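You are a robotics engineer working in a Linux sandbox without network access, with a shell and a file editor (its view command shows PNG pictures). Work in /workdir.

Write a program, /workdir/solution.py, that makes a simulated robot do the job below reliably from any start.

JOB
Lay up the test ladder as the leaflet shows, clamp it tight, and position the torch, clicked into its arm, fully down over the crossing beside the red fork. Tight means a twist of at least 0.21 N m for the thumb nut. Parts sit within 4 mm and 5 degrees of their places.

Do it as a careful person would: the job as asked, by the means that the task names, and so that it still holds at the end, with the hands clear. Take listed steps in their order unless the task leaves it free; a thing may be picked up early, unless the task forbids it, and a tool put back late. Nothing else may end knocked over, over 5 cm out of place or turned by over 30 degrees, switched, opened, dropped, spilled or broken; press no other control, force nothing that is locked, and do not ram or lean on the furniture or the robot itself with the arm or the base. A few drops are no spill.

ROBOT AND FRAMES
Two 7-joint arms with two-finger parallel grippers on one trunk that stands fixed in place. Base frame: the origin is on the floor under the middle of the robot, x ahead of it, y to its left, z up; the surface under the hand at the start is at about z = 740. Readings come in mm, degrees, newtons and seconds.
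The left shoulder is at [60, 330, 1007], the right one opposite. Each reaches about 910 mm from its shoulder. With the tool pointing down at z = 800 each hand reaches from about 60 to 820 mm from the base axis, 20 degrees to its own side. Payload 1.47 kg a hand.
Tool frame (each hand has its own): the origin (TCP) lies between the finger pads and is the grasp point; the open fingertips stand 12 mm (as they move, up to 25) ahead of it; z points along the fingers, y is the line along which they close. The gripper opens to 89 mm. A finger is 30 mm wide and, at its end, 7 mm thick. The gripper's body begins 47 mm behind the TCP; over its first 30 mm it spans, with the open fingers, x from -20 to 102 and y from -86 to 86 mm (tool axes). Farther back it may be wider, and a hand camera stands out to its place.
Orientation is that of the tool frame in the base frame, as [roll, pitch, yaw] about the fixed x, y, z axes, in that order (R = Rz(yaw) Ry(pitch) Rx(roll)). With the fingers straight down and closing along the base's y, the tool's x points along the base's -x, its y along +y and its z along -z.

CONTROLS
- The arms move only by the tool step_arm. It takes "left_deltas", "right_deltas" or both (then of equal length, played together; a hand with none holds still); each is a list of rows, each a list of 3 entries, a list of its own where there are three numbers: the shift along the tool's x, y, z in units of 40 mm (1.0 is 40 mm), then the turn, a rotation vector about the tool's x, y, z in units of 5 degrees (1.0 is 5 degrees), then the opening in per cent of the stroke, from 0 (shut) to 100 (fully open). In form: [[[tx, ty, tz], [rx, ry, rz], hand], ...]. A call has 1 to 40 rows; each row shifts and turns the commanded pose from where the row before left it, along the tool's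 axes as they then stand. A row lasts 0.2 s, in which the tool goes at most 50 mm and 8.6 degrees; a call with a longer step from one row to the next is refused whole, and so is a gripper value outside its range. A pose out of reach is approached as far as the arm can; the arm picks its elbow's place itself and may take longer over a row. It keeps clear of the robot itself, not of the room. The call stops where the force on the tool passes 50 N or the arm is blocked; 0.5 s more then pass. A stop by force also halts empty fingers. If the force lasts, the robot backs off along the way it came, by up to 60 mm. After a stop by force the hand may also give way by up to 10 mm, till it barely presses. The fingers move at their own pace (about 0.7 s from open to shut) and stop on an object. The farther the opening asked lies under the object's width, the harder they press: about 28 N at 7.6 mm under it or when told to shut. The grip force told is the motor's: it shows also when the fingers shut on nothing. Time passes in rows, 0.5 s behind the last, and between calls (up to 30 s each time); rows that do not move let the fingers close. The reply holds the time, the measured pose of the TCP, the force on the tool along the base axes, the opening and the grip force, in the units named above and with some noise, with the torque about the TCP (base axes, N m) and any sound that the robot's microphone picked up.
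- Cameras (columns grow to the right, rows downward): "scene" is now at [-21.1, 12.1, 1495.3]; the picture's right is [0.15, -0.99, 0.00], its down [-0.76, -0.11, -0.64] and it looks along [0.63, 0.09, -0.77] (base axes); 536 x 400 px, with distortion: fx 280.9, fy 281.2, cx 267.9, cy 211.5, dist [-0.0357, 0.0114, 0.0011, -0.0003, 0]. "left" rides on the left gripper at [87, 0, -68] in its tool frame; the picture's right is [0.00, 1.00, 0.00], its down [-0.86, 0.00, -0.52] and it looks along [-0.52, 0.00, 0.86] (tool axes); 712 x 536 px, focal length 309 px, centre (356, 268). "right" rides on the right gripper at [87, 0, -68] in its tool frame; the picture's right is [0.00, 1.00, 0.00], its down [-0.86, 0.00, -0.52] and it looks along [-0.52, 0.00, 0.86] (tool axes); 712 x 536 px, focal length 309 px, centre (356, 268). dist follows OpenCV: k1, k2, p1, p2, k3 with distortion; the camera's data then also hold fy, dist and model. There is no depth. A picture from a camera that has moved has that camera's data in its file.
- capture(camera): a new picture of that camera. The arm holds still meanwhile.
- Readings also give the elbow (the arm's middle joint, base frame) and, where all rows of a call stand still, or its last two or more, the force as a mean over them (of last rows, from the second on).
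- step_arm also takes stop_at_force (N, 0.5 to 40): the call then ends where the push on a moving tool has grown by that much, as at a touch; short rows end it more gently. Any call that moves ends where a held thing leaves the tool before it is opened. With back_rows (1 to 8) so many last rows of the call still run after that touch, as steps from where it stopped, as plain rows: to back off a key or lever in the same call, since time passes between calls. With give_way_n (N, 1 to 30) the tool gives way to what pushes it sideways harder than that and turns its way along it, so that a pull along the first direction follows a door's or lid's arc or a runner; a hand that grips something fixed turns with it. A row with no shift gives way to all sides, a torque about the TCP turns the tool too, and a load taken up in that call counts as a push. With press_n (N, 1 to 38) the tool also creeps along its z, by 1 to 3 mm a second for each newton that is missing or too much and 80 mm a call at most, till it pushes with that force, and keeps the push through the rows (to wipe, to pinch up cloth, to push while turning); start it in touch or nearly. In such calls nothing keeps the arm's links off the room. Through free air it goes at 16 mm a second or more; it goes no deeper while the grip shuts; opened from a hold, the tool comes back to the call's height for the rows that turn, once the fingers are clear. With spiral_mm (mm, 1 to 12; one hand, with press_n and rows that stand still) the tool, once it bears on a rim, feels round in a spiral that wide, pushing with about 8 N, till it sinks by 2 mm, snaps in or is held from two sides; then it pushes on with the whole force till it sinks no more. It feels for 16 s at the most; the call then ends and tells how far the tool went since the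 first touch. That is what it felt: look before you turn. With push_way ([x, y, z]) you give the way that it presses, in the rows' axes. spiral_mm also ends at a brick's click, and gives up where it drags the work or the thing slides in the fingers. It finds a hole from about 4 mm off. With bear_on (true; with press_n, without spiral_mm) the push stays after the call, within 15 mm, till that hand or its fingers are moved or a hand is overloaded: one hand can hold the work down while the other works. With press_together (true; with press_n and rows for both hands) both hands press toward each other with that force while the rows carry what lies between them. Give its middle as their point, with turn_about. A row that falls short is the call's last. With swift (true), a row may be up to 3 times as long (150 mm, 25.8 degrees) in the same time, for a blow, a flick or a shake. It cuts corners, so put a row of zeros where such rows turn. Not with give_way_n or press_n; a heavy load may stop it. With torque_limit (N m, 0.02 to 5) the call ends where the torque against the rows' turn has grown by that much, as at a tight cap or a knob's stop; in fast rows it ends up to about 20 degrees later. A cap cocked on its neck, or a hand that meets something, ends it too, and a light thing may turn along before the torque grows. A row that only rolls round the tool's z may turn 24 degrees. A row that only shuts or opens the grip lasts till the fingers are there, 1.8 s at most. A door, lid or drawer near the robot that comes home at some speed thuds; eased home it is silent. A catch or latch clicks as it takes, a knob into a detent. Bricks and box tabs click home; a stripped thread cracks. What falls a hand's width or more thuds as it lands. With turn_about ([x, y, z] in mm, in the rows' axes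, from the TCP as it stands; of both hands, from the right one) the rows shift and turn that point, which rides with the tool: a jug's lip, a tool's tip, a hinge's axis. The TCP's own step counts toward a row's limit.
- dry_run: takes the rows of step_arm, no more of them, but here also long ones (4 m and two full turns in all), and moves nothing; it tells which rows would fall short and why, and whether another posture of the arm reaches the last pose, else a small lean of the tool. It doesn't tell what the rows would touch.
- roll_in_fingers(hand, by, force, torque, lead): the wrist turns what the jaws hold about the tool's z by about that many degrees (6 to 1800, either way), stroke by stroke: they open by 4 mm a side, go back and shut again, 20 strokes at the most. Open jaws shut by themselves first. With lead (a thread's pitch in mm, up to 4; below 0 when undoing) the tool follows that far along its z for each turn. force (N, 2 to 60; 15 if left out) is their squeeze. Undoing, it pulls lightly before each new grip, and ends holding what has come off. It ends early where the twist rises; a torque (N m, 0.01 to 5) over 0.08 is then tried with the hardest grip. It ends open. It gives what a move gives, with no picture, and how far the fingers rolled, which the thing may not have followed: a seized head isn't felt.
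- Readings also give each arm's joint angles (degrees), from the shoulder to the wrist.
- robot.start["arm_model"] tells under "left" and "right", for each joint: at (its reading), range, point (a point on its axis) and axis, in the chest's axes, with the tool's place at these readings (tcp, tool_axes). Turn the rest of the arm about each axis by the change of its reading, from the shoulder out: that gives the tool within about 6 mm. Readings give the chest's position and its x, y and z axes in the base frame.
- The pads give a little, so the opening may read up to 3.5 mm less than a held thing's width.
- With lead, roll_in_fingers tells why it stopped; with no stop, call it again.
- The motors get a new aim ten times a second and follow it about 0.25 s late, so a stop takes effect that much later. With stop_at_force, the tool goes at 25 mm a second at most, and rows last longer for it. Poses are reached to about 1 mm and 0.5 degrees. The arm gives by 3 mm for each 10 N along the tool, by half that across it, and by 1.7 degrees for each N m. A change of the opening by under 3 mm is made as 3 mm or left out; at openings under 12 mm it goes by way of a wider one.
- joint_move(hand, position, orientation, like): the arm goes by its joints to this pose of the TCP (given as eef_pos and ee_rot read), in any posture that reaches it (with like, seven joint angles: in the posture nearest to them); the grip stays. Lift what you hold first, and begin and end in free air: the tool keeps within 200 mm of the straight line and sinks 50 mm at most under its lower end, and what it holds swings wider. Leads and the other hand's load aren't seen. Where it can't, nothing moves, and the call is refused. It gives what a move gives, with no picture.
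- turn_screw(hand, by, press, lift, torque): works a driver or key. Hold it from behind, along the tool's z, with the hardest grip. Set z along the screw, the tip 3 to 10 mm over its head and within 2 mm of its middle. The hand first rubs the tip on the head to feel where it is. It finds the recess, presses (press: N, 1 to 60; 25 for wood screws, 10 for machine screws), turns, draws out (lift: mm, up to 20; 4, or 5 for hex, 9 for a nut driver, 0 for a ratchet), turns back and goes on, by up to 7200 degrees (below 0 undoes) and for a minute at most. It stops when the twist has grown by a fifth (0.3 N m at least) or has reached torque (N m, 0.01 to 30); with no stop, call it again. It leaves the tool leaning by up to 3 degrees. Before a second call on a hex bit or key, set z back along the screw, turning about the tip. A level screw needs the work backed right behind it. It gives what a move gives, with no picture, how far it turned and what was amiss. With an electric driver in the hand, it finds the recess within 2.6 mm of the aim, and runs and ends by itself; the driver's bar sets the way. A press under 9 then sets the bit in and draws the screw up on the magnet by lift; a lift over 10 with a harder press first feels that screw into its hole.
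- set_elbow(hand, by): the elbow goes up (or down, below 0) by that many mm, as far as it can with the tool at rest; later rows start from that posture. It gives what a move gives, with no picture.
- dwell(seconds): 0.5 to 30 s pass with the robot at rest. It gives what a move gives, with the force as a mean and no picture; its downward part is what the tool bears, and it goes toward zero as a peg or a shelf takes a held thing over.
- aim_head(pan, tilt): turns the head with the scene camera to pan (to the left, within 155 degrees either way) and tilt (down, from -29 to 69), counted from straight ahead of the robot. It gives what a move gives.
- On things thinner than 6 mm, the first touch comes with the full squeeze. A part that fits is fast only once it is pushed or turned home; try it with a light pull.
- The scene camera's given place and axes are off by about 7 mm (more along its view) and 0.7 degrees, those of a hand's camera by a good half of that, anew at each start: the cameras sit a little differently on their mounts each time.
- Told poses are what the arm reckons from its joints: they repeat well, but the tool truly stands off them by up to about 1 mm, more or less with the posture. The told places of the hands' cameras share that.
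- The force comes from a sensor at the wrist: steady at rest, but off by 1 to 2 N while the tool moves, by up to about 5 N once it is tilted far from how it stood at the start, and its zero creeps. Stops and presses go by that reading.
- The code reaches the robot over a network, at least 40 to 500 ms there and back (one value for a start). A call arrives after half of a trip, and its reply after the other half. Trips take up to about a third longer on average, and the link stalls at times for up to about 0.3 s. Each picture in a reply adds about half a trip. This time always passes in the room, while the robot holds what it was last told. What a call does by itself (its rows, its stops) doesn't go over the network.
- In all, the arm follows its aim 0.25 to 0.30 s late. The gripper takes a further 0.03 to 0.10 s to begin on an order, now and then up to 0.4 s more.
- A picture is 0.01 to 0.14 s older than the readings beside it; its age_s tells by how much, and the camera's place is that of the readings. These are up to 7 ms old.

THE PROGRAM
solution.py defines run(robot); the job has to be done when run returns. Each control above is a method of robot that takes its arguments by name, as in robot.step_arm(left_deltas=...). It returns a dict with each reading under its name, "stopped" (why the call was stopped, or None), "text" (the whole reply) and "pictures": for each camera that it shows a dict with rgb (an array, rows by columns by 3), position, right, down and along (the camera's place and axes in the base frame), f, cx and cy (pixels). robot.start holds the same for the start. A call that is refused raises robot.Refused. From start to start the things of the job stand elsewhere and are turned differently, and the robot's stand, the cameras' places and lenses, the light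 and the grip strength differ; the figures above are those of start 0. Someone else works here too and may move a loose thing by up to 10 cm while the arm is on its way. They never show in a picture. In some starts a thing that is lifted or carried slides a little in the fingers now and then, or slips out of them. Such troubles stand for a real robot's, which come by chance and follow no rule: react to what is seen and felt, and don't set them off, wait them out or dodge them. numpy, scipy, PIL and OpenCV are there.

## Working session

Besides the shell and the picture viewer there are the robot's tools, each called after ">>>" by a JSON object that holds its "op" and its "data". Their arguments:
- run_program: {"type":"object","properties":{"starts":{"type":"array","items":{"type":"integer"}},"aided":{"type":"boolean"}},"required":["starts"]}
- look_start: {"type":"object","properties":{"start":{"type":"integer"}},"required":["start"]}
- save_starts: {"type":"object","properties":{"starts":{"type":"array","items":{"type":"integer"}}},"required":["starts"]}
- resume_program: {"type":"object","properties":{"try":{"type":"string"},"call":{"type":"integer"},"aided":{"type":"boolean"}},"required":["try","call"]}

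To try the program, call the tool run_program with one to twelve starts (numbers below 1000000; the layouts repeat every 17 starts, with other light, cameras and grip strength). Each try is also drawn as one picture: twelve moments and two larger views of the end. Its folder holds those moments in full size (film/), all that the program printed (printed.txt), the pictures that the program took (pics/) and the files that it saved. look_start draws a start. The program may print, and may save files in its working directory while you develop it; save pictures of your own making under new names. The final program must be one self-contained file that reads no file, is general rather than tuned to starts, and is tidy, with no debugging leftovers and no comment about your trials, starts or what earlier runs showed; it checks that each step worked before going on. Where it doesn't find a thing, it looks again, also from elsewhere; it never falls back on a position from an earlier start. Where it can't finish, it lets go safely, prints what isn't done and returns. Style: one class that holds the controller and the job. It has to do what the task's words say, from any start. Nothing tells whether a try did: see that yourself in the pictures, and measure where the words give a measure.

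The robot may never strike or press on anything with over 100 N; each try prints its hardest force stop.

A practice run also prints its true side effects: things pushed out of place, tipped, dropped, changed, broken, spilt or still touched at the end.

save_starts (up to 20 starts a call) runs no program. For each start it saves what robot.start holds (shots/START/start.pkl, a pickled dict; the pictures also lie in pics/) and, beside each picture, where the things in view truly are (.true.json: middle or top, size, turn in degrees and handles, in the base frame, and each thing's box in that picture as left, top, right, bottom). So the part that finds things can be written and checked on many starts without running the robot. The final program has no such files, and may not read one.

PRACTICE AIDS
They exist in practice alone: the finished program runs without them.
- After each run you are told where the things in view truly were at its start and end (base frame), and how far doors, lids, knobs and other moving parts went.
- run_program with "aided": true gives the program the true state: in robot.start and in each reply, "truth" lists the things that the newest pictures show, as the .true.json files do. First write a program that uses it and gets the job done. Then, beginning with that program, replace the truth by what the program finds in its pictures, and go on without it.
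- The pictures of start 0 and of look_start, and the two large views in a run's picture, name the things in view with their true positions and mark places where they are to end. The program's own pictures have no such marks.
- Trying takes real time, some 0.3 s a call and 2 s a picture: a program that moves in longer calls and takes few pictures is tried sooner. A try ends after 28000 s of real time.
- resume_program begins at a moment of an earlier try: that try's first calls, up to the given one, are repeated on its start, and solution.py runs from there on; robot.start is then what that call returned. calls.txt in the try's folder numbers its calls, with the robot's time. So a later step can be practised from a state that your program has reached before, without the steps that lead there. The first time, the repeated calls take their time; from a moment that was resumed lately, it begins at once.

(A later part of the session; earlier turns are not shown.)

```bash
cd /workdir; ls; wc -l src/*; cat build.sh; cat solution.py; cat src/a1_head.py src/a2_kinds.py src/a3_grips.py
```

```text
__pycache__
all7.sh
all9.sh
an.py
build.sh
cal1.py
cal2.py
cal8.pkl
data.py
dev.py
devjob.py
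ds
ed.py
endshots.py
ev.pkl
g2.py
geo.py
job.py
job_v1.py
lay.py
lg.sh
lib0.py
lib1.py
lint.py
mont.py
o.png
pics
pl.py
prep.py
rp.py
runs
s1.py
s2.py
s3.py
s4.py
s5.py
s6.py
s7.py
shots
sol_survey.py
solution.py
solution_dev.py
src
src_before_tidy
start0
t1.py
t10.py
t11.py
t12.py
t13.py
t14.py
t15.py
t16.py
t17.py
t18.py
t19.py
t2.py
t20.py
t21.py
t22.py
t23.py
t24.py
t25.py
t26.py
t27.py
t28.py
t29.py
t3.py
t30.py
t31.py
t32.py
t33.py
t34.py
t35.py
t4.py
t5.py
t6.py
t7.py
t8.py
t9.py
tidy1.py
tr.py
v
views8.pkl
   290 src/a1_head.py
    58 src/a2_kinds.py
   147 src/a3_grips.py
   142 src/b1_view.py
   191 src/b2_colour.py
   309 src/c_move.py
   145 src/d_look.py
    20 src/e_survey.py
   109 src/f_find.py
    59 src/f_track.py
   253 src/g_plan.py
   301 src/h_handle.py
   100 src/i_job.py
  2124 total
cd /workdir; cat $(ls src/*.py | LC_ALL=C sort -V -t_ -k1,1) > job.py
import sys; sys.path.insert(0,'/workdir')
import devjob
def run(robot): devjob.main(robot, peek=False)
"""Lay up the test ladder in its jig, clamp it, and set the torch over the marked crossing.

Lengths are in mm, angles in degrees, poses are 4x4 matrices. Unless a name says otherwise they
are in the jig frame: its origin lies under the middle of the two outer pin holes, x points from
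the inner forks to the outer ones, and z is the height over the floor.

The hand cameras are first calibrated on the jig. Parts are found by colour and measured by fitting
their outlines to several pictures; grasps and paths are chosen against a solid model of the bench.
"""
from itertools import chain, islice, product, zip_longest
from types import SimpleNamespace as Record

import cv2
import numpy as np
from scipy.optimize import differential_evolution, least_squares
from scipy.spatial import cKDTree
from scipy.spatial.transform import Rotation

X, Y, Z = np.eye(3)
HANDS = ("left", "right")
STROKE = 88.9
CAMERA, CAMERA_AXES = np.array([87.0, 0.0, -68.0]), np.array([[0, 1, 0], [-0.86, 0, -0.52], [-0.52, 0, 0.86]])
BENCH, SLATS, PLATE = 740.0, 752.0, 760.0
BENCH_X, BENCH_Y = (-209.0, 430.0), (-700.0, 690.0)
FENCE = 800.0
ARC_CENTRE = -471.2
FORK_ANGLES = (16.5, 11.0, 5.5, 0.0, -5.5, -11.0, -16.5)
RED_FORK = -11.0
MAST = np.array([60.0, -260.0])
HOLDER = np.array([140.5, -149.5])
RING_WIDTH, RING_UP, TORCH_UP, CARRIAGE_TRAVEL = 38.0, 903.0, 901.0, 40.0
THREAD_PITCH, THREAD_LENGTH, NUT_TORQUE = 1.25, 7.5, 0.3
TOLERANCE = 4.0
MOST_STEPS, MOST_SETBACKS = 150, 25
GREEN, GREY, BLUE, RED, DARK, STEEL, OTHER = range(7)
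USUAL_SHADES = {GREEN: (4.8, -0.28, -0.2), GREY: (5.13, -0.13, -0.11)}
CELL, HOVER, SOUND = 4.0, 45.0, 20.0
LENGTHWISE = (0.1, 0.1, 30, 0.1, 30, 0.1)
WIGGLE = ((0, 0), (4, 0), (-4, 0), (0, 4), (0, -4), (8, 0), (-8, 0), (12, 0), (-12, 0), (0, 0))
NEIGHBOURS = np.array([[(0, 0), (6, 0), (-6, 0), (0, 6), (0, -6)]])


# ---------------------------------------------------------------- poses and solids

def unit(vectors):
    return vectors / np.maximum(np.linalg.norm(vectors, axis=-1, keepdims=True), 1e-9)


def dot(first, second):
    return np.sum(first * second, axis=-1)


def ramp(values, zero, one):
    return np.clip((values - zero) / (one - zero), 0, 1)


def angle_between(first, second):
    return np.degrees(np.arccos(np.clip(dot(unit(first), unit(second)), -1, 1)))


def shift(x, y, z):
    pose = np.eye(4)
    pose[:3, 3] = x, y, z
    return pose


def turn(axis, angle=1.0):
    pose = np.eye(4)
    pose[:3, :3] = Rotation.from_rotvec(np.asarray(axis, float) * angle, degrees=True).as_matrix()
    return pose


def swing(first, second):
    """The smallest turn that takes one direction to another."""
    across = np.cross(first, second)
    if np.linalg.norm(across) < 1e-6:
        across = np.cross(first, [0.6, 0.64, 0.48])
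    return turn(unit(across), angle_between(first, second))


def turn_vector(pose):
    return Rotation.from_matrix(pose[..., :3, :3]).as_rotvec(degrees=True)


def apply(pose, points):
    return points @ pose[:3, :3].T + pose[:3, 3]


def on_arc(angle, radius, height):
    """The frame at this place on the jig's arcs, with x pointing outward."""
    return shift(ARC_CENTRE, 0, height) @ turn(Z, angle) @ shift(radius, 0, 0)


def taper(first, second, tint=OTHER):
    """The solid between two level rectangles, each given as (xs, ys, z)."""
    corners = [(x, y, z) for xs, ys, z in (first, second) for x in xs for y in ys]
    normals = unit(np.array([X, Y, Z, Y + Z, Y - Z]))
    return Record(corners=np.array(corners, float), normals=normals, tint=tint)


def block(xs, ys, zs, tint=OTHER):
    return taper((xs, ys, zs[0]), (xs, ys, zs[1]), tint)


def rod(radius, zs, tint=OTHER):
    """A cylinder about the z axis, or a cone if two radii are given."""
    angles = np.linspace(0, 2 * np.pi, 24, endpoint=False)
    corners = [(r * np.cos(a), r * np.sin(a), z) for r, z in zip(np.broadcast_to(radius, 2), zs) for a in angles]
    return Record(corners=np.array(corners), normals=unit(np.array([X, Y, Z, X + Y, X - Y])), tint=tint)


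def placed(pose, solids):
    return [Record(corners=apply(pose, s.corners), normals=s.normals @ pose[:3, :3].T, tint=s.tint) for s in solids]


def bent(radius, half_angle, count, make):
    """Solids along an arc that passes the origin along z and bulges toward x."""
    step = 2 * half_angle / count
    half = radius * np.tan(np.radians(step / 2))
    return [solid for k in range(count) for solid in
            placed(along_arc(radius, step * (k + 0.5) - half_angle), [make((-half, half))])]


def along_arc(radius, angle):
    return shift(-radius, 0, 0) @ turn(Y, -angle) @ shift(radius, 0, 0)


def skin(solids, spacing):
    """Points all over these solids."""
    points = []
    for solid in solids:
        if len(solid.corners) == 8:
            grid = solid.corners.reshape(2, 2, 2, 3)
        else:
            grid = solid.corners.reshape(2, -1, 3)[:, ::3]
        for axis in range(3 if grid.ndim == 4 else 1):
            first, last = np.take(grid, 0, axis), np.take(grid, 1, axis)
            count = int(np.ceil(np.linalg.norm(last - first, axis=-1).max() / spacing)) + 1
            grid = np.linspace(first, last, count, axis=axis)
        outer = np.ones(grid.shape[:-1], bool)
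        if grid.ndim == 4:
            outer[1:-1, 1:-1, 1:-1] = False
        points.append(grid[outer])
    return np.concatenate(points)


def bundle(solids):
    """Solids as arrays: each is the space between five pairs of planes."""
    spans = [solid.corners @ solid.normals.T for solid in solids]
    return Record(normals=np.array([solid.normals for solid in solids]),
                  near=np.array([span.min(0) for span in spans]), far=np.array([span.max(0) for span in spans]),
                  low=np.array([solid.corners.min(0) for solid in solids]),
                  high=np.array([solid.corners.max(0) for solid in solids]))


def clearance(points, world, enough=15.0):
    """The least distance from these points to the bundled solids, as far as it is under `enough`."""
    close = np.flatnonzero(np.all((world.low < points.max(0) + enough) & (world.high > points.min(0) - enough), 1))
    if not len(close):
        return enough
    points = points[points[:, 2] < world.high[close, 2].max() + enough]
    pairs = np.ones((len(points), len(close)), bool)
    for axis in range(3):
        pairs &= points[:, axis, None] > world.low[close, axis] - enough
        pairs &= points[:, axis, None] < world.high[close, axis] + enough
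    point, solid = np.nonzero(pairs)
    solid = close[solid]
    along = np.einsum("ij,ikj->ik", points[point], world.normals[solid])
    return np.maximum(along - world.far[solid], world.near[solid] - along).max(1).min(initial=enough)


def hit_depths(origin, rays, solid):
    """How far along each ray the solid begins; infinite for a miss."""
    spans, rates = solid.normals @ (solid.corners - origin).T, solid.normals @ rays.T
    rates[np.abs(rates) < 1e-9] = 1e-9
    first, second = spans.min(1, keepdims=True) / rates, spans.max(1, keepdims=True) / rates
    enter, leave = np.minimum(first, second).max(0), np.maximum(first, second).min(0)
    return np.where((enter < leave) & (enter > 0), enter, np.inf)


# ---------------------------------------------------------------- what things look like

def fingertip(gap):
    """How far the fingertips stand ahead of the TCP."""
    return np.sqrt(55.0 ** 2 - (gap / 2 - 9) ** 2) - 29.6


def finger_solids(gap):
    tip, inner = fingertip(gap), gap / 2
    return [solid for side in (0, 180) for solid in placed(turn(Z, side), [
        block((-15, 15), (inner, inner + 7), (tip - 7.5, tip)),
        block((-15, 15), (inner, inner + 13.7), (tip - 41, tip - 7.5))])]


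def linkage_solids(gap):
    tip, inner = fingertip(gap), gap / 2
    knee_y, knee_z = 56 + 0.39 * gap, tip - 61 - 0.25 * gap
    return [solid for side in (0, 180) for solid in placed(turn(Z, side), [
        taper(((-15, 15), (inner + 2, inner + 17), tip - 40), ((-15, 15), (inner + 2, knee_y), knee_z)),
        taper(((-10, 10), (40, knee_y), knee_z), ((-10, 10), (40, 58), -92))])]


HAND_BODY = [taper(((-25, 25), (-58, 58), -44), ((-42, 42), (-54, 54), -150)),
             block((-43, 43), (-58, 58), (-190, -150)), block((-60, -30), (-22, 22), (-122, -78)),
             block((72, 118), (-21, 21), (-103, -58)), block((35, 80), (-9, 9), (-132, -82))]
PLATE_SOLID = block((-139.3, 91), (-210, 210), (BENCH, PLATE), GREY)
RAIL_SOLID = block((120.5, 161), (-179.5, 205.3), (BENCH, 757.7), BLUE)
HOLES = [on_arc(angle, radius, PLATE) for angle in (13.75, -13.75) for radius in (485, 425)]
STUDS = [on_arc(angle, 455, 0) for angle in (21, -21)]


def ground_height(xs, ys):
    heights = np.full(np.shape(xs), BENCH)
    for solid in (PLATE_SOLID, RAIL_SOLID):
        low, high = solid.corners.min(0), solid.corners.max(0)
        heights = np.where((xs > low[0]) & (xs < high[0]) & (ys > low[1]) & (ys < high[1]), high[2], heights)
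    return heights


def fixture_solids():
    """Everything on the bench that stays where it is."""
    solids = [block(BENCH_X, BENCH_Y, (BENCH - 40, BENCH), GREEN), PLATE_SOLID, RAIL_SOLID,
              block((15, 105), (-310, -210), (BENCH, PLATE), GREY),
              block((-139, -119), (-94, 96), (BENCH, PLATE + 0.1), DARK)]
    for angle, (radius, flip) in product(FORK_ANGLES, ((522, 0), (388, 180))):
        tint = RED if (angle, radius) == (RED_FORK, 522) else DARK
        solids += placed(on_arc(angle, radius, PLATE) @ turn(Z, flip), [
            block((0, 12), (5, 10.5), (0, 26), tint), block((0, 12), (-10.5, -5), (0, 26), tint),
            block((12, 17.5), (-10.5, 10.5), (0, 26), tint)])
    for side in (1, -1):
        for radius in (513.2, 396.8):
            solids += placed(on_arc(13.75 * side, radius, PLATE), [block((-5.2, 5.2), (-7, 7), (0, 14), DARK)])
        for radius in (500, 410):
            solids += placed(on_arc(20.2 * side, radius, PLATE), [block((-8, 8), (0, 10 * side), (0, 14), DARK)])
        for x in (77, -125):
            solids += placed(shift(x, 196 * side, PLATE), [rod(9, (0, 7), STEEL)])
    for stud in STUDS:
        solids += placed(stud, [rod(10, (PLATE, 782), DARK), rod(4, (782, 805), STEEL)])
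    for y in (-15, -71):
        solids += placed(shift(140, y, 0), [rod(3, (758, 768), STEEL)])
    solids += placed(shift(*HOLDER, 0), [rod(17, (756, 840), DARK)])
    solids += [block((x - 8, x + 8), (224, 425), (BENCH, SLATS), DARK) for x in (-132.5, -2.5, 127.5)]
    solids += [block((-184, 86), (y - 8, y + 8), (BENCH, SLATS), DARK) for y in (-367.5, -447.5)]
    return solids + placed(shift(*MAST, 0), [rod(35, (PLATE, 766), DARK), rod(26, (766, 787), RED)])


def ring_pose(angle, slide, sunk=0.0):
    """The top of the torch ring, with the mast swung clockwise, the boom drawn out and the carriage lowered."""
    return shift(*MAST, 0) @ turn(Z, -angle) @ shift(-103 - slide, -38, RING_UP - sunk)


def stand_setting(point):
    """The angle and slide that bring the ring over a point."""
    x, y = point[:2] - MAST
    reach = np.sqrt(x * x + y * y - 38 ** 2)
    return np.array([np.degrees(np.arctan2(y, -x) + np.arctan2(38, reach)), reach - 103])


def stand_solids(angle, slide, sunk=0.0):
    """The mast with its carriage, boom and ring."""
    solids = [block((-14, 14), (-14, 14), (787, 946), STEEL), block((-18, 18), (-18, 18), (820, 828), DARK),
              block((-17, 17), (-17, 17), (946, 951), DARK)]
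    solids += placed(shift(0, -38, -sunk), [block((-20, 20), (-15, 57), (868, 914), RED), rod(11, (914, 950), DARK)])
    solids += placed(shift(-slide, -38, -sunk), [block((-86, 126), (-10, 10), (881, 901), STEEL),
                                                 block((126, 132), (-13, 13), (878, 904), DARK)])
    solids += placed(shift(-103 - slide, -38, -sunk), [rod(RING_WIDTH / 2, (879, 903), DARK)])
    return placed(shift(*MAST, 0) @ turn(Z, -angle), solids)


def leaflet_solids(pose, half_width):
    """The leaflet on its stand, from the middle of its lower edge."""
    return placed(pose @ turn(Y, 30), [block((-4, 60), (-half_width, half_width), (-2, 305))])


def first_of(findings):
    return next(filter(None, findings), None)


def other_hand(hand):
    return HANDS[hand == "left"]


LOOKING_TURNS = [(turn(Z, toward) @ turn(Y, lean) @ turn(Z, yaw - toward) @ turn(Y, 180))[:3, :3]
                 for lean, toward in [(0, 0), *product((18, 36), range(0, 360, 45))] for yaw in range(0, 360, 20)]
SEARCH_PLACES = ((330, -330, 0), (560, -100, 35), (100, -560, -35))
SURVEY_PLACES = ((-150, 0, 750), (-30, 400, 750), (170, 330, 750), (170, 80, 750), (170, -170, 750), (160, -370, 750),
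                 (-90, -380, 750), (*HOLDER, 905))
HOME_SETTING, SPARE_SETTINGS = np.array([1.0, 4.0]), np.array([(2.0, 90.0), (45.0, 50.0), (85.0, 50.0)])
LADDER_PLACES = ((-35, 95, 775), (-35, -95, 775))
FURTHER_PLACES = [(x, y, 750) for y in (90, -70, 250, -240, 410, -400, 570, -560) for x in (-120, 30, 200)]


# ---------------------------------------------------------------- the loose parts

LYING = turn(X, 90)
ON_BACK = shift(-9, 0, 0) @ LYING @ turn(Z, -90)


def make_kind(name, colour, solids, half, shown=None, bend=1e5, sunk=-np.inf, grain=2.5, **traits):
    """A kind of part. Its z axis runs along it, `half` each way, and `shown` are the solids that have its colour.

    What is below `sunk` may stand in a hole.
    """
    points, tint = skin(solids, 4), {"silver": STEEL, "dark": DARK, "blue": BLUE}.get(colour, OTHER)
    for solid in solids:
        solid.tint = tint
    return Record(name=name, colour=colour, solids=solids, half=half, shown=shown or solids, bend=bend, grain=grain,
                  points=points, body=points[points[:, 2] > sunk], **traits)


def along(kind, distance):
    return along_arc(kind.bend, np.degrees(distance / kind.bend))


def spine(kind, distances):
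    angles = np.asarray(distances) / kind.bend
    return kind.bend * np.column_stack([np.cos(angles) - 1, 0 * angles, np.sin(angles)])


def make_bar(name, colour, radius):
    return make_kind(name, colour, bent(radius, 20, 10, lambda zs: rod(7, zs)), radius * np.radians(20), bend=radius,
                     grain=5, headings=range(0, 360, 3), likely=[LYING, ON_BACK])


def tipped(angle, height, count):
    """Poses over the origin, with the axis this far from upright toward all sides."""
    return [shift(0, 0, height) @ turn(Z, 360 * k / count) @ turn(Y, angle) for k in range(count)]


PIN_SOLIDS = [rod((4, 5), (-23, -20)), rod(5, (-20, -7)), rod(7, (-7, 15)), rod((7, 4), (15, 23))]
PIN = make_kind("pin", "brass", PIN_SOLIDS, 23, sunk=-6, grain=2,
                likely=tipped(0, 23, 1) + tipped(0, 7, 1) + tipped(90, 7, 8) + tipped(49, 18, 6) + tipped(180, 23, 1))
NUT = make_kind("nut", "brass", [rod(8.5, (-8.5, -3.5)), rod(14.5, (-3.5, 8.5))], 8.5,
                likely=(tipped(0, 8.5, 1) + tipped(180, 8.5, 1)
                        + tipped(50, 13, 5) + tipped(90, 14, 6) + tipped(130, 13, 5)))
RUNG = make_kind("rung", "silver", [rod(4, (-77.5, 77.5))], 77.5, grain=2, headings=range(0, 180, 3), likely=[LYING])
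LONG_BAR, SHORT_BAR = make_bar("long bar", "rust", 500), make_bar("short bar", "dark", 410)
STRAP = make_kind("strap", "blue", bent(455, 21, 10, lambda zs: block((-11.5, 11.5), (-5, 5), zs)) + [
    solid for angle in (21, -21) for solid in placed(along_arc(455, angle) @ turn(X, 90), [rod(11.5, (-5, 5))])],
    178, bend=455, grain=4, headings=range(0, 360, 3), likely=[LYING, ON_BACK])
TORCH_GRIP = [rod(14.5, (6, 63)), rod((14.5, 11), (63, 68)), rod(7, (68, 75.5))]
TORCH_NOZZLE = [rod(1, (-75.5, -65)), rod((8.5, 10), (-65, -58)), rod(10, (-58, 2)), rod(16.5, (2, 6))]
TORCH = make_kind("torch", "red", TORCH_NOZZLE + TORCH_GRIP, 75.5, TORCH_GRIP, sunk=5, headings=range(0, 360, 10),
                  likely=[LYING, turn(Z, 180) @ LYING])
RING = make_kind("ring", "black", [rod(RING_WIDTH / 2, (-24, 0))], 12)
STOCK = ((TORCH, 1), (STRAP, 1), (LONG_BAR, 1), (SHORT_BAR, 1), (RUNG, 7), (NUT, 2), (PIN, 4))
BENT = (LONG_BAR, SHORT_BAR, STRAP)
IN_HOLDER = shift(*HOLDER, 836.5)


def style(side, leans, depths, places, rolls=(0,), edges=(0,), cost=0.0):
    """Grips that come from one side of a part: 0 is its top end, 90 across it.

    They lean away from that side, overreach the point held by a depth, hold that point at a place along the part,
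    are rolled about the part, and have it toward an edge of the fingers. The first value in each list is the best.
    """
    for lean, depth, place, roll, edge, flip in product(leans, depths, places, rolls, edges, (0, 180)):
        sine, cosine = abs(np.sin(np.radians(lean))), np.cos(np.radians(lean))
        inset = min(15.0, depth / (2 * sine + 1e-6)) + edge
        behind = (depth - inset * sine) / cosine
        if abs(15 - inset) < 13.4 and behind > 1.2:
            yield Record(turn=turn(Z, roll) @ turn(Y, 180 + side + lean), flip=turn(Z, flip), place=place,
                         across=np.copysign(1, lean) * (15 - inset), behind=behind,
                         cost=cost + 0.15 * abs(lean) + 2 * max(0, depths[0] - depth) + 0.2 * abs(place - places[0])
                         + 0.8 * abs((roll + 45) % 90 - 45) + 0.8 * abs(edge))


def equip(kind, width, gaps, lift, drops, leeway, symmetries, rests, *styles):
    """Give a kind of part what is needed to handle it.

    It is `width` wide between the fingers, which come at it open by one of `gaps`. It is free of any seat after
    a rise of `lift`, and may be let go one of `drops` over its own. It has entered that if it bears within
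    `leeway` over it, for it may have slid in the fingers. `rests` are the ways it can be set down.
    """
    grips, body = list(chain(*styles)), bundle(HAND_BODY)
    tools = np.array([along(kind, grip.place) @ grip.turn @ shift(grip.across, 0, grip.behind - fingertip(width))
                      @ grip.flip for grip in grips])
    fitting = [clearance(apply(np.linalg.inv(tool), kind.points), body) > 5 for tool in tools]
    vars(kind).update(width=width, gaps=gaps, lift=lift, drops=drops, leeway=leeway, symmetries=np.array(symmetries),
                      rests=rests, grips=tools[fitting], grip_costs=np.array([grip.cost for grip in grips])[fitting])


def both_ways(*values):
    return [0, *values, *(-value for value in values)]


def flat_rests(height, count):
    return [shift(0, 0, height) @ turn(Z, 30 * k) @ LYING for k in range(count)]


SPINS = [turn(Z, angle) for angle in (*range(0, 360, 15), 5, -5, 10, -10)]
FLIPS = [np.eye(4), turn(X, 180)]
equip(PIN, 14, (26, 20), 20, (0, 4, 7), 7, SPINS, tipped(0, 23, 1) + tipped(90, 7, 8),
      style(0, (0, 12, 24, 36, 48), (10, 5.5), (7,), edges=both_ways(8)),
      style(90, (0, -14, -28, -36, -45, -54, -62, 20, 36, 54), (6.8, 4.5), (5, 9, 1)))
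equip(NUT, 28.8, (42, 35), 16, (0,), 2.5, SPINS, tipped(0, 8.5, 1) + tipped(90, 15.5, 8) + tipped(180, 8.5, 1),
      style(0, (0, 8, 16, 26), (6, 3.5), (2.5,), edges=both_ways(9)),
      style(0, (36, 45, 54, 62), (10.5, 6), (2.5,), edges=both_ways(3.5)),
      style(180, (0, 20, 36, 48, 56, 62), (8,), (0,), edges=(0, 2, 3.5)),
      style(90, both_ways(12, 25), (8, 4), (2.5,), edges=both_ways(9)))
equip(RUNG, 8, (22, 15), 16, (0, 3, 6), 6, [flip @ spin for flip in FLIPS for spin in SPINS], flat_rests(4, 6),
      style(90, (0, 15, 28, 40), (7, 3.8, 2.3), both_ways(20, 40, 58)))
BAR_ROLLS = [90 + roll for roll in both_ways(8, 13, 20, 28)]
for bar in (LONG_BAR, SHORT_BAR):
    equip(bar, 14.5, (28, 20), 34, (0, 3, 6), 8, FLIPS, flat_rests(7, 12),
          style(90, (0,), (6, 9, 4.5, 3.5), (0,), BAR_ROLLS),
          style(90, (12, -12), (6, 9), (0,), BAR_ROLLS, cost=8),
          style(90, (24, -24), (9,), (0,), BAR_ROLLS, cost=15),
          style(90, (0,), (6, 9), (12, -12), BAR_ROLLS, cost=25))
equip(STRAP, 23, (36, 30), 27, (0, 3, 6), 10, FLIPS, flat_rests(5, 12),
      style(90, both_ways(12, 24), (4.5, 2.5), (0,), (90,)),
      style(90, both_ways(12), (4.5,), (24, -24), (90,), cost=15))
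equip(TORCH, 28.5, (44, 37), 86, (0,), 35, SPINS, tipped(92, 14.5, 12),
      style(0, (0, 10, 20, 30), (16,), (46,)),
      style(90, (0, -20, -36, -45, -54, 20), (12,), (28, 42)))

CROSSING = on_arc(RED_FORK, 500, 0)[:3, 3]
LAYERS = ((PIN, [hole @ shift(0, 0, 7) for hole in HOLES]),
          (LONG_BAR, [on_arc(0, 500, 767) @ LYING]), (SHORT_BAR, [on_arc(0, 410, 767) @ LYING]),
          (RUNG, [on_arc(angle, 455, 778) @ turn(Z, 90) @ LYING for angle in FORK_ANGLES]),
          (STRAP, [on_arc(0, 455, 787) @ LYING]), (NUT, [stud @ shift(0, 0, 800.5) for stud in STUDS]))


def raised(height, pose):
    return shift(0, 0, height) @ pose


def squared(kind, pose):
    """The same place of a round part, spun so that its x axis is as upright as it can be."""
    if kind.bend < 1e5:
        return pose
    return pose @ turn(Z, np.degrees(np.arctan2(pose[2, 1], pose[2, 0])))


def misplacement(kind, pose, goal):
    """How far the ends and the middle of a part lie from where they would be at the goal."""
    points = spine(kind, np.array([-1, 0, 1]) * max(kind.half, 23))
    return min(np.linalg.norm(apply(pose, points) - apply(goal @ flip, points), axis=1).max()
               for flip in FLIPS[:1 if kind.colour in ("brass", "red") else 2])


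def seat_near(kind, pose, within):
    """The seat in which a part at this pose lies, and its exact place there: a nut may be higher up on its stud."""
    for other, seats in LAYERS:
        for seat in seats if other is kind else ():
            place = raised(np.clip(pose[2, 3] - seat[2, 3], 0, THREAD_LENGTH * (kind is NUT)), seat)
            if misplacement(kind, pose, place) < within:
                return seat, place
    return None, None


def tidy_poses(kind, pose):
    """Poses near this one in which such a part rests squarely, each with the ways in which it may still be adjusted."""
    x, y = pose[:2, 3]
    place = seat_near(kind, pose, 7)[1]
    if place is not None:
        return [(place, (1.5, 1.5, 1.5, 0.1, 0.1, 0.1))]
    sideways, level = (9, 9, 0.1, 0.1, 0.1, 0.1), (9, 0.1, 9, 0.1, 9, 0.1)
    if kind.colour == "brass":
        return [(shift(x, y, ground_height(x, y)) @ rest, sideways) for rest in kind.likely[:2]]
    if kind is TORCH:
        upright = IN_HOLDER if pose[2, 3] < 850 else shift(*pose[:3, 3])
        return [(upright, (3, 3, 3, 0.1, 0.1, 0.1))] if misplacement(kind, pose, upright) < 20 else []
    flat = turn(Z, np.degrees(np.arctan2(pose[0, 2], -pose[1, 2]))) @ LYING
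    poses = [shift(x, y, height + kind.rests[0][2, 3]) @ flat @ roll
             for height in (BENCH, SLATS) for roll in (np.eye(4), turn(Z, 180))]
    return [(tidy, level) for tidy in poses[::2 if kind is RUNG else 1] if misplacement(kind, pose, tidy) < 5]


def towing_poses(part):
    """Tool poses that hold a bent part anywhere along it."""
    kind = part.kind
    square = kind.grips[(kind.grip_costs < SOUND) & (abs(kind.grips[:, 2, 0]) > 0.999)]
    return np.concatenate([part.pose @ flip @ along(kind, place) @ square
                           for flip, place in product(FLIPS, np.linspace(18 - kind.half, kind.half - 18, 13))])


def pressing_poses(part):
    """Tool poses that put the tip of the shut fingers on top of a part."""
    points, top = apply(part.pose, part.kind.points), part.pose[:3, 3].copy()
    top[2] = points[np.linalg.norm((points - top)[:, :2], axis=1) < 10, 2].max()
    return np.array([shift(*top) @ turn(Z, yaw) @ turn(Y, 180 + lean) @ shift(edge, 0, -fingertip(0))
                     for yaw in range(0, 360, 15)
                     for lean, edge in ((0, 0), (0, 11), (0, -11), (20, 15), (-20, -15), (40, 15), (-40, -15))])


def in_ring(torch):
    return torch.pose[2, 2] > 0.98 and torch.pose[2, 3] > TORCH_UP - CARRIAGE_TRAVEL - 8


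def over_ladder(points):
    """Whether any of these points lies where the ladder is built."""
    xs, ys = points[:, 0] - ARC_CENTRE, points[:, 1]
    radii, angles = np.hypot(xs, ys), np.arctan2(ys, xs)
    return bool(np.any((radii > 374) & (radii < 536) & (np.abs(angles) < np.radians(24.5))))
```

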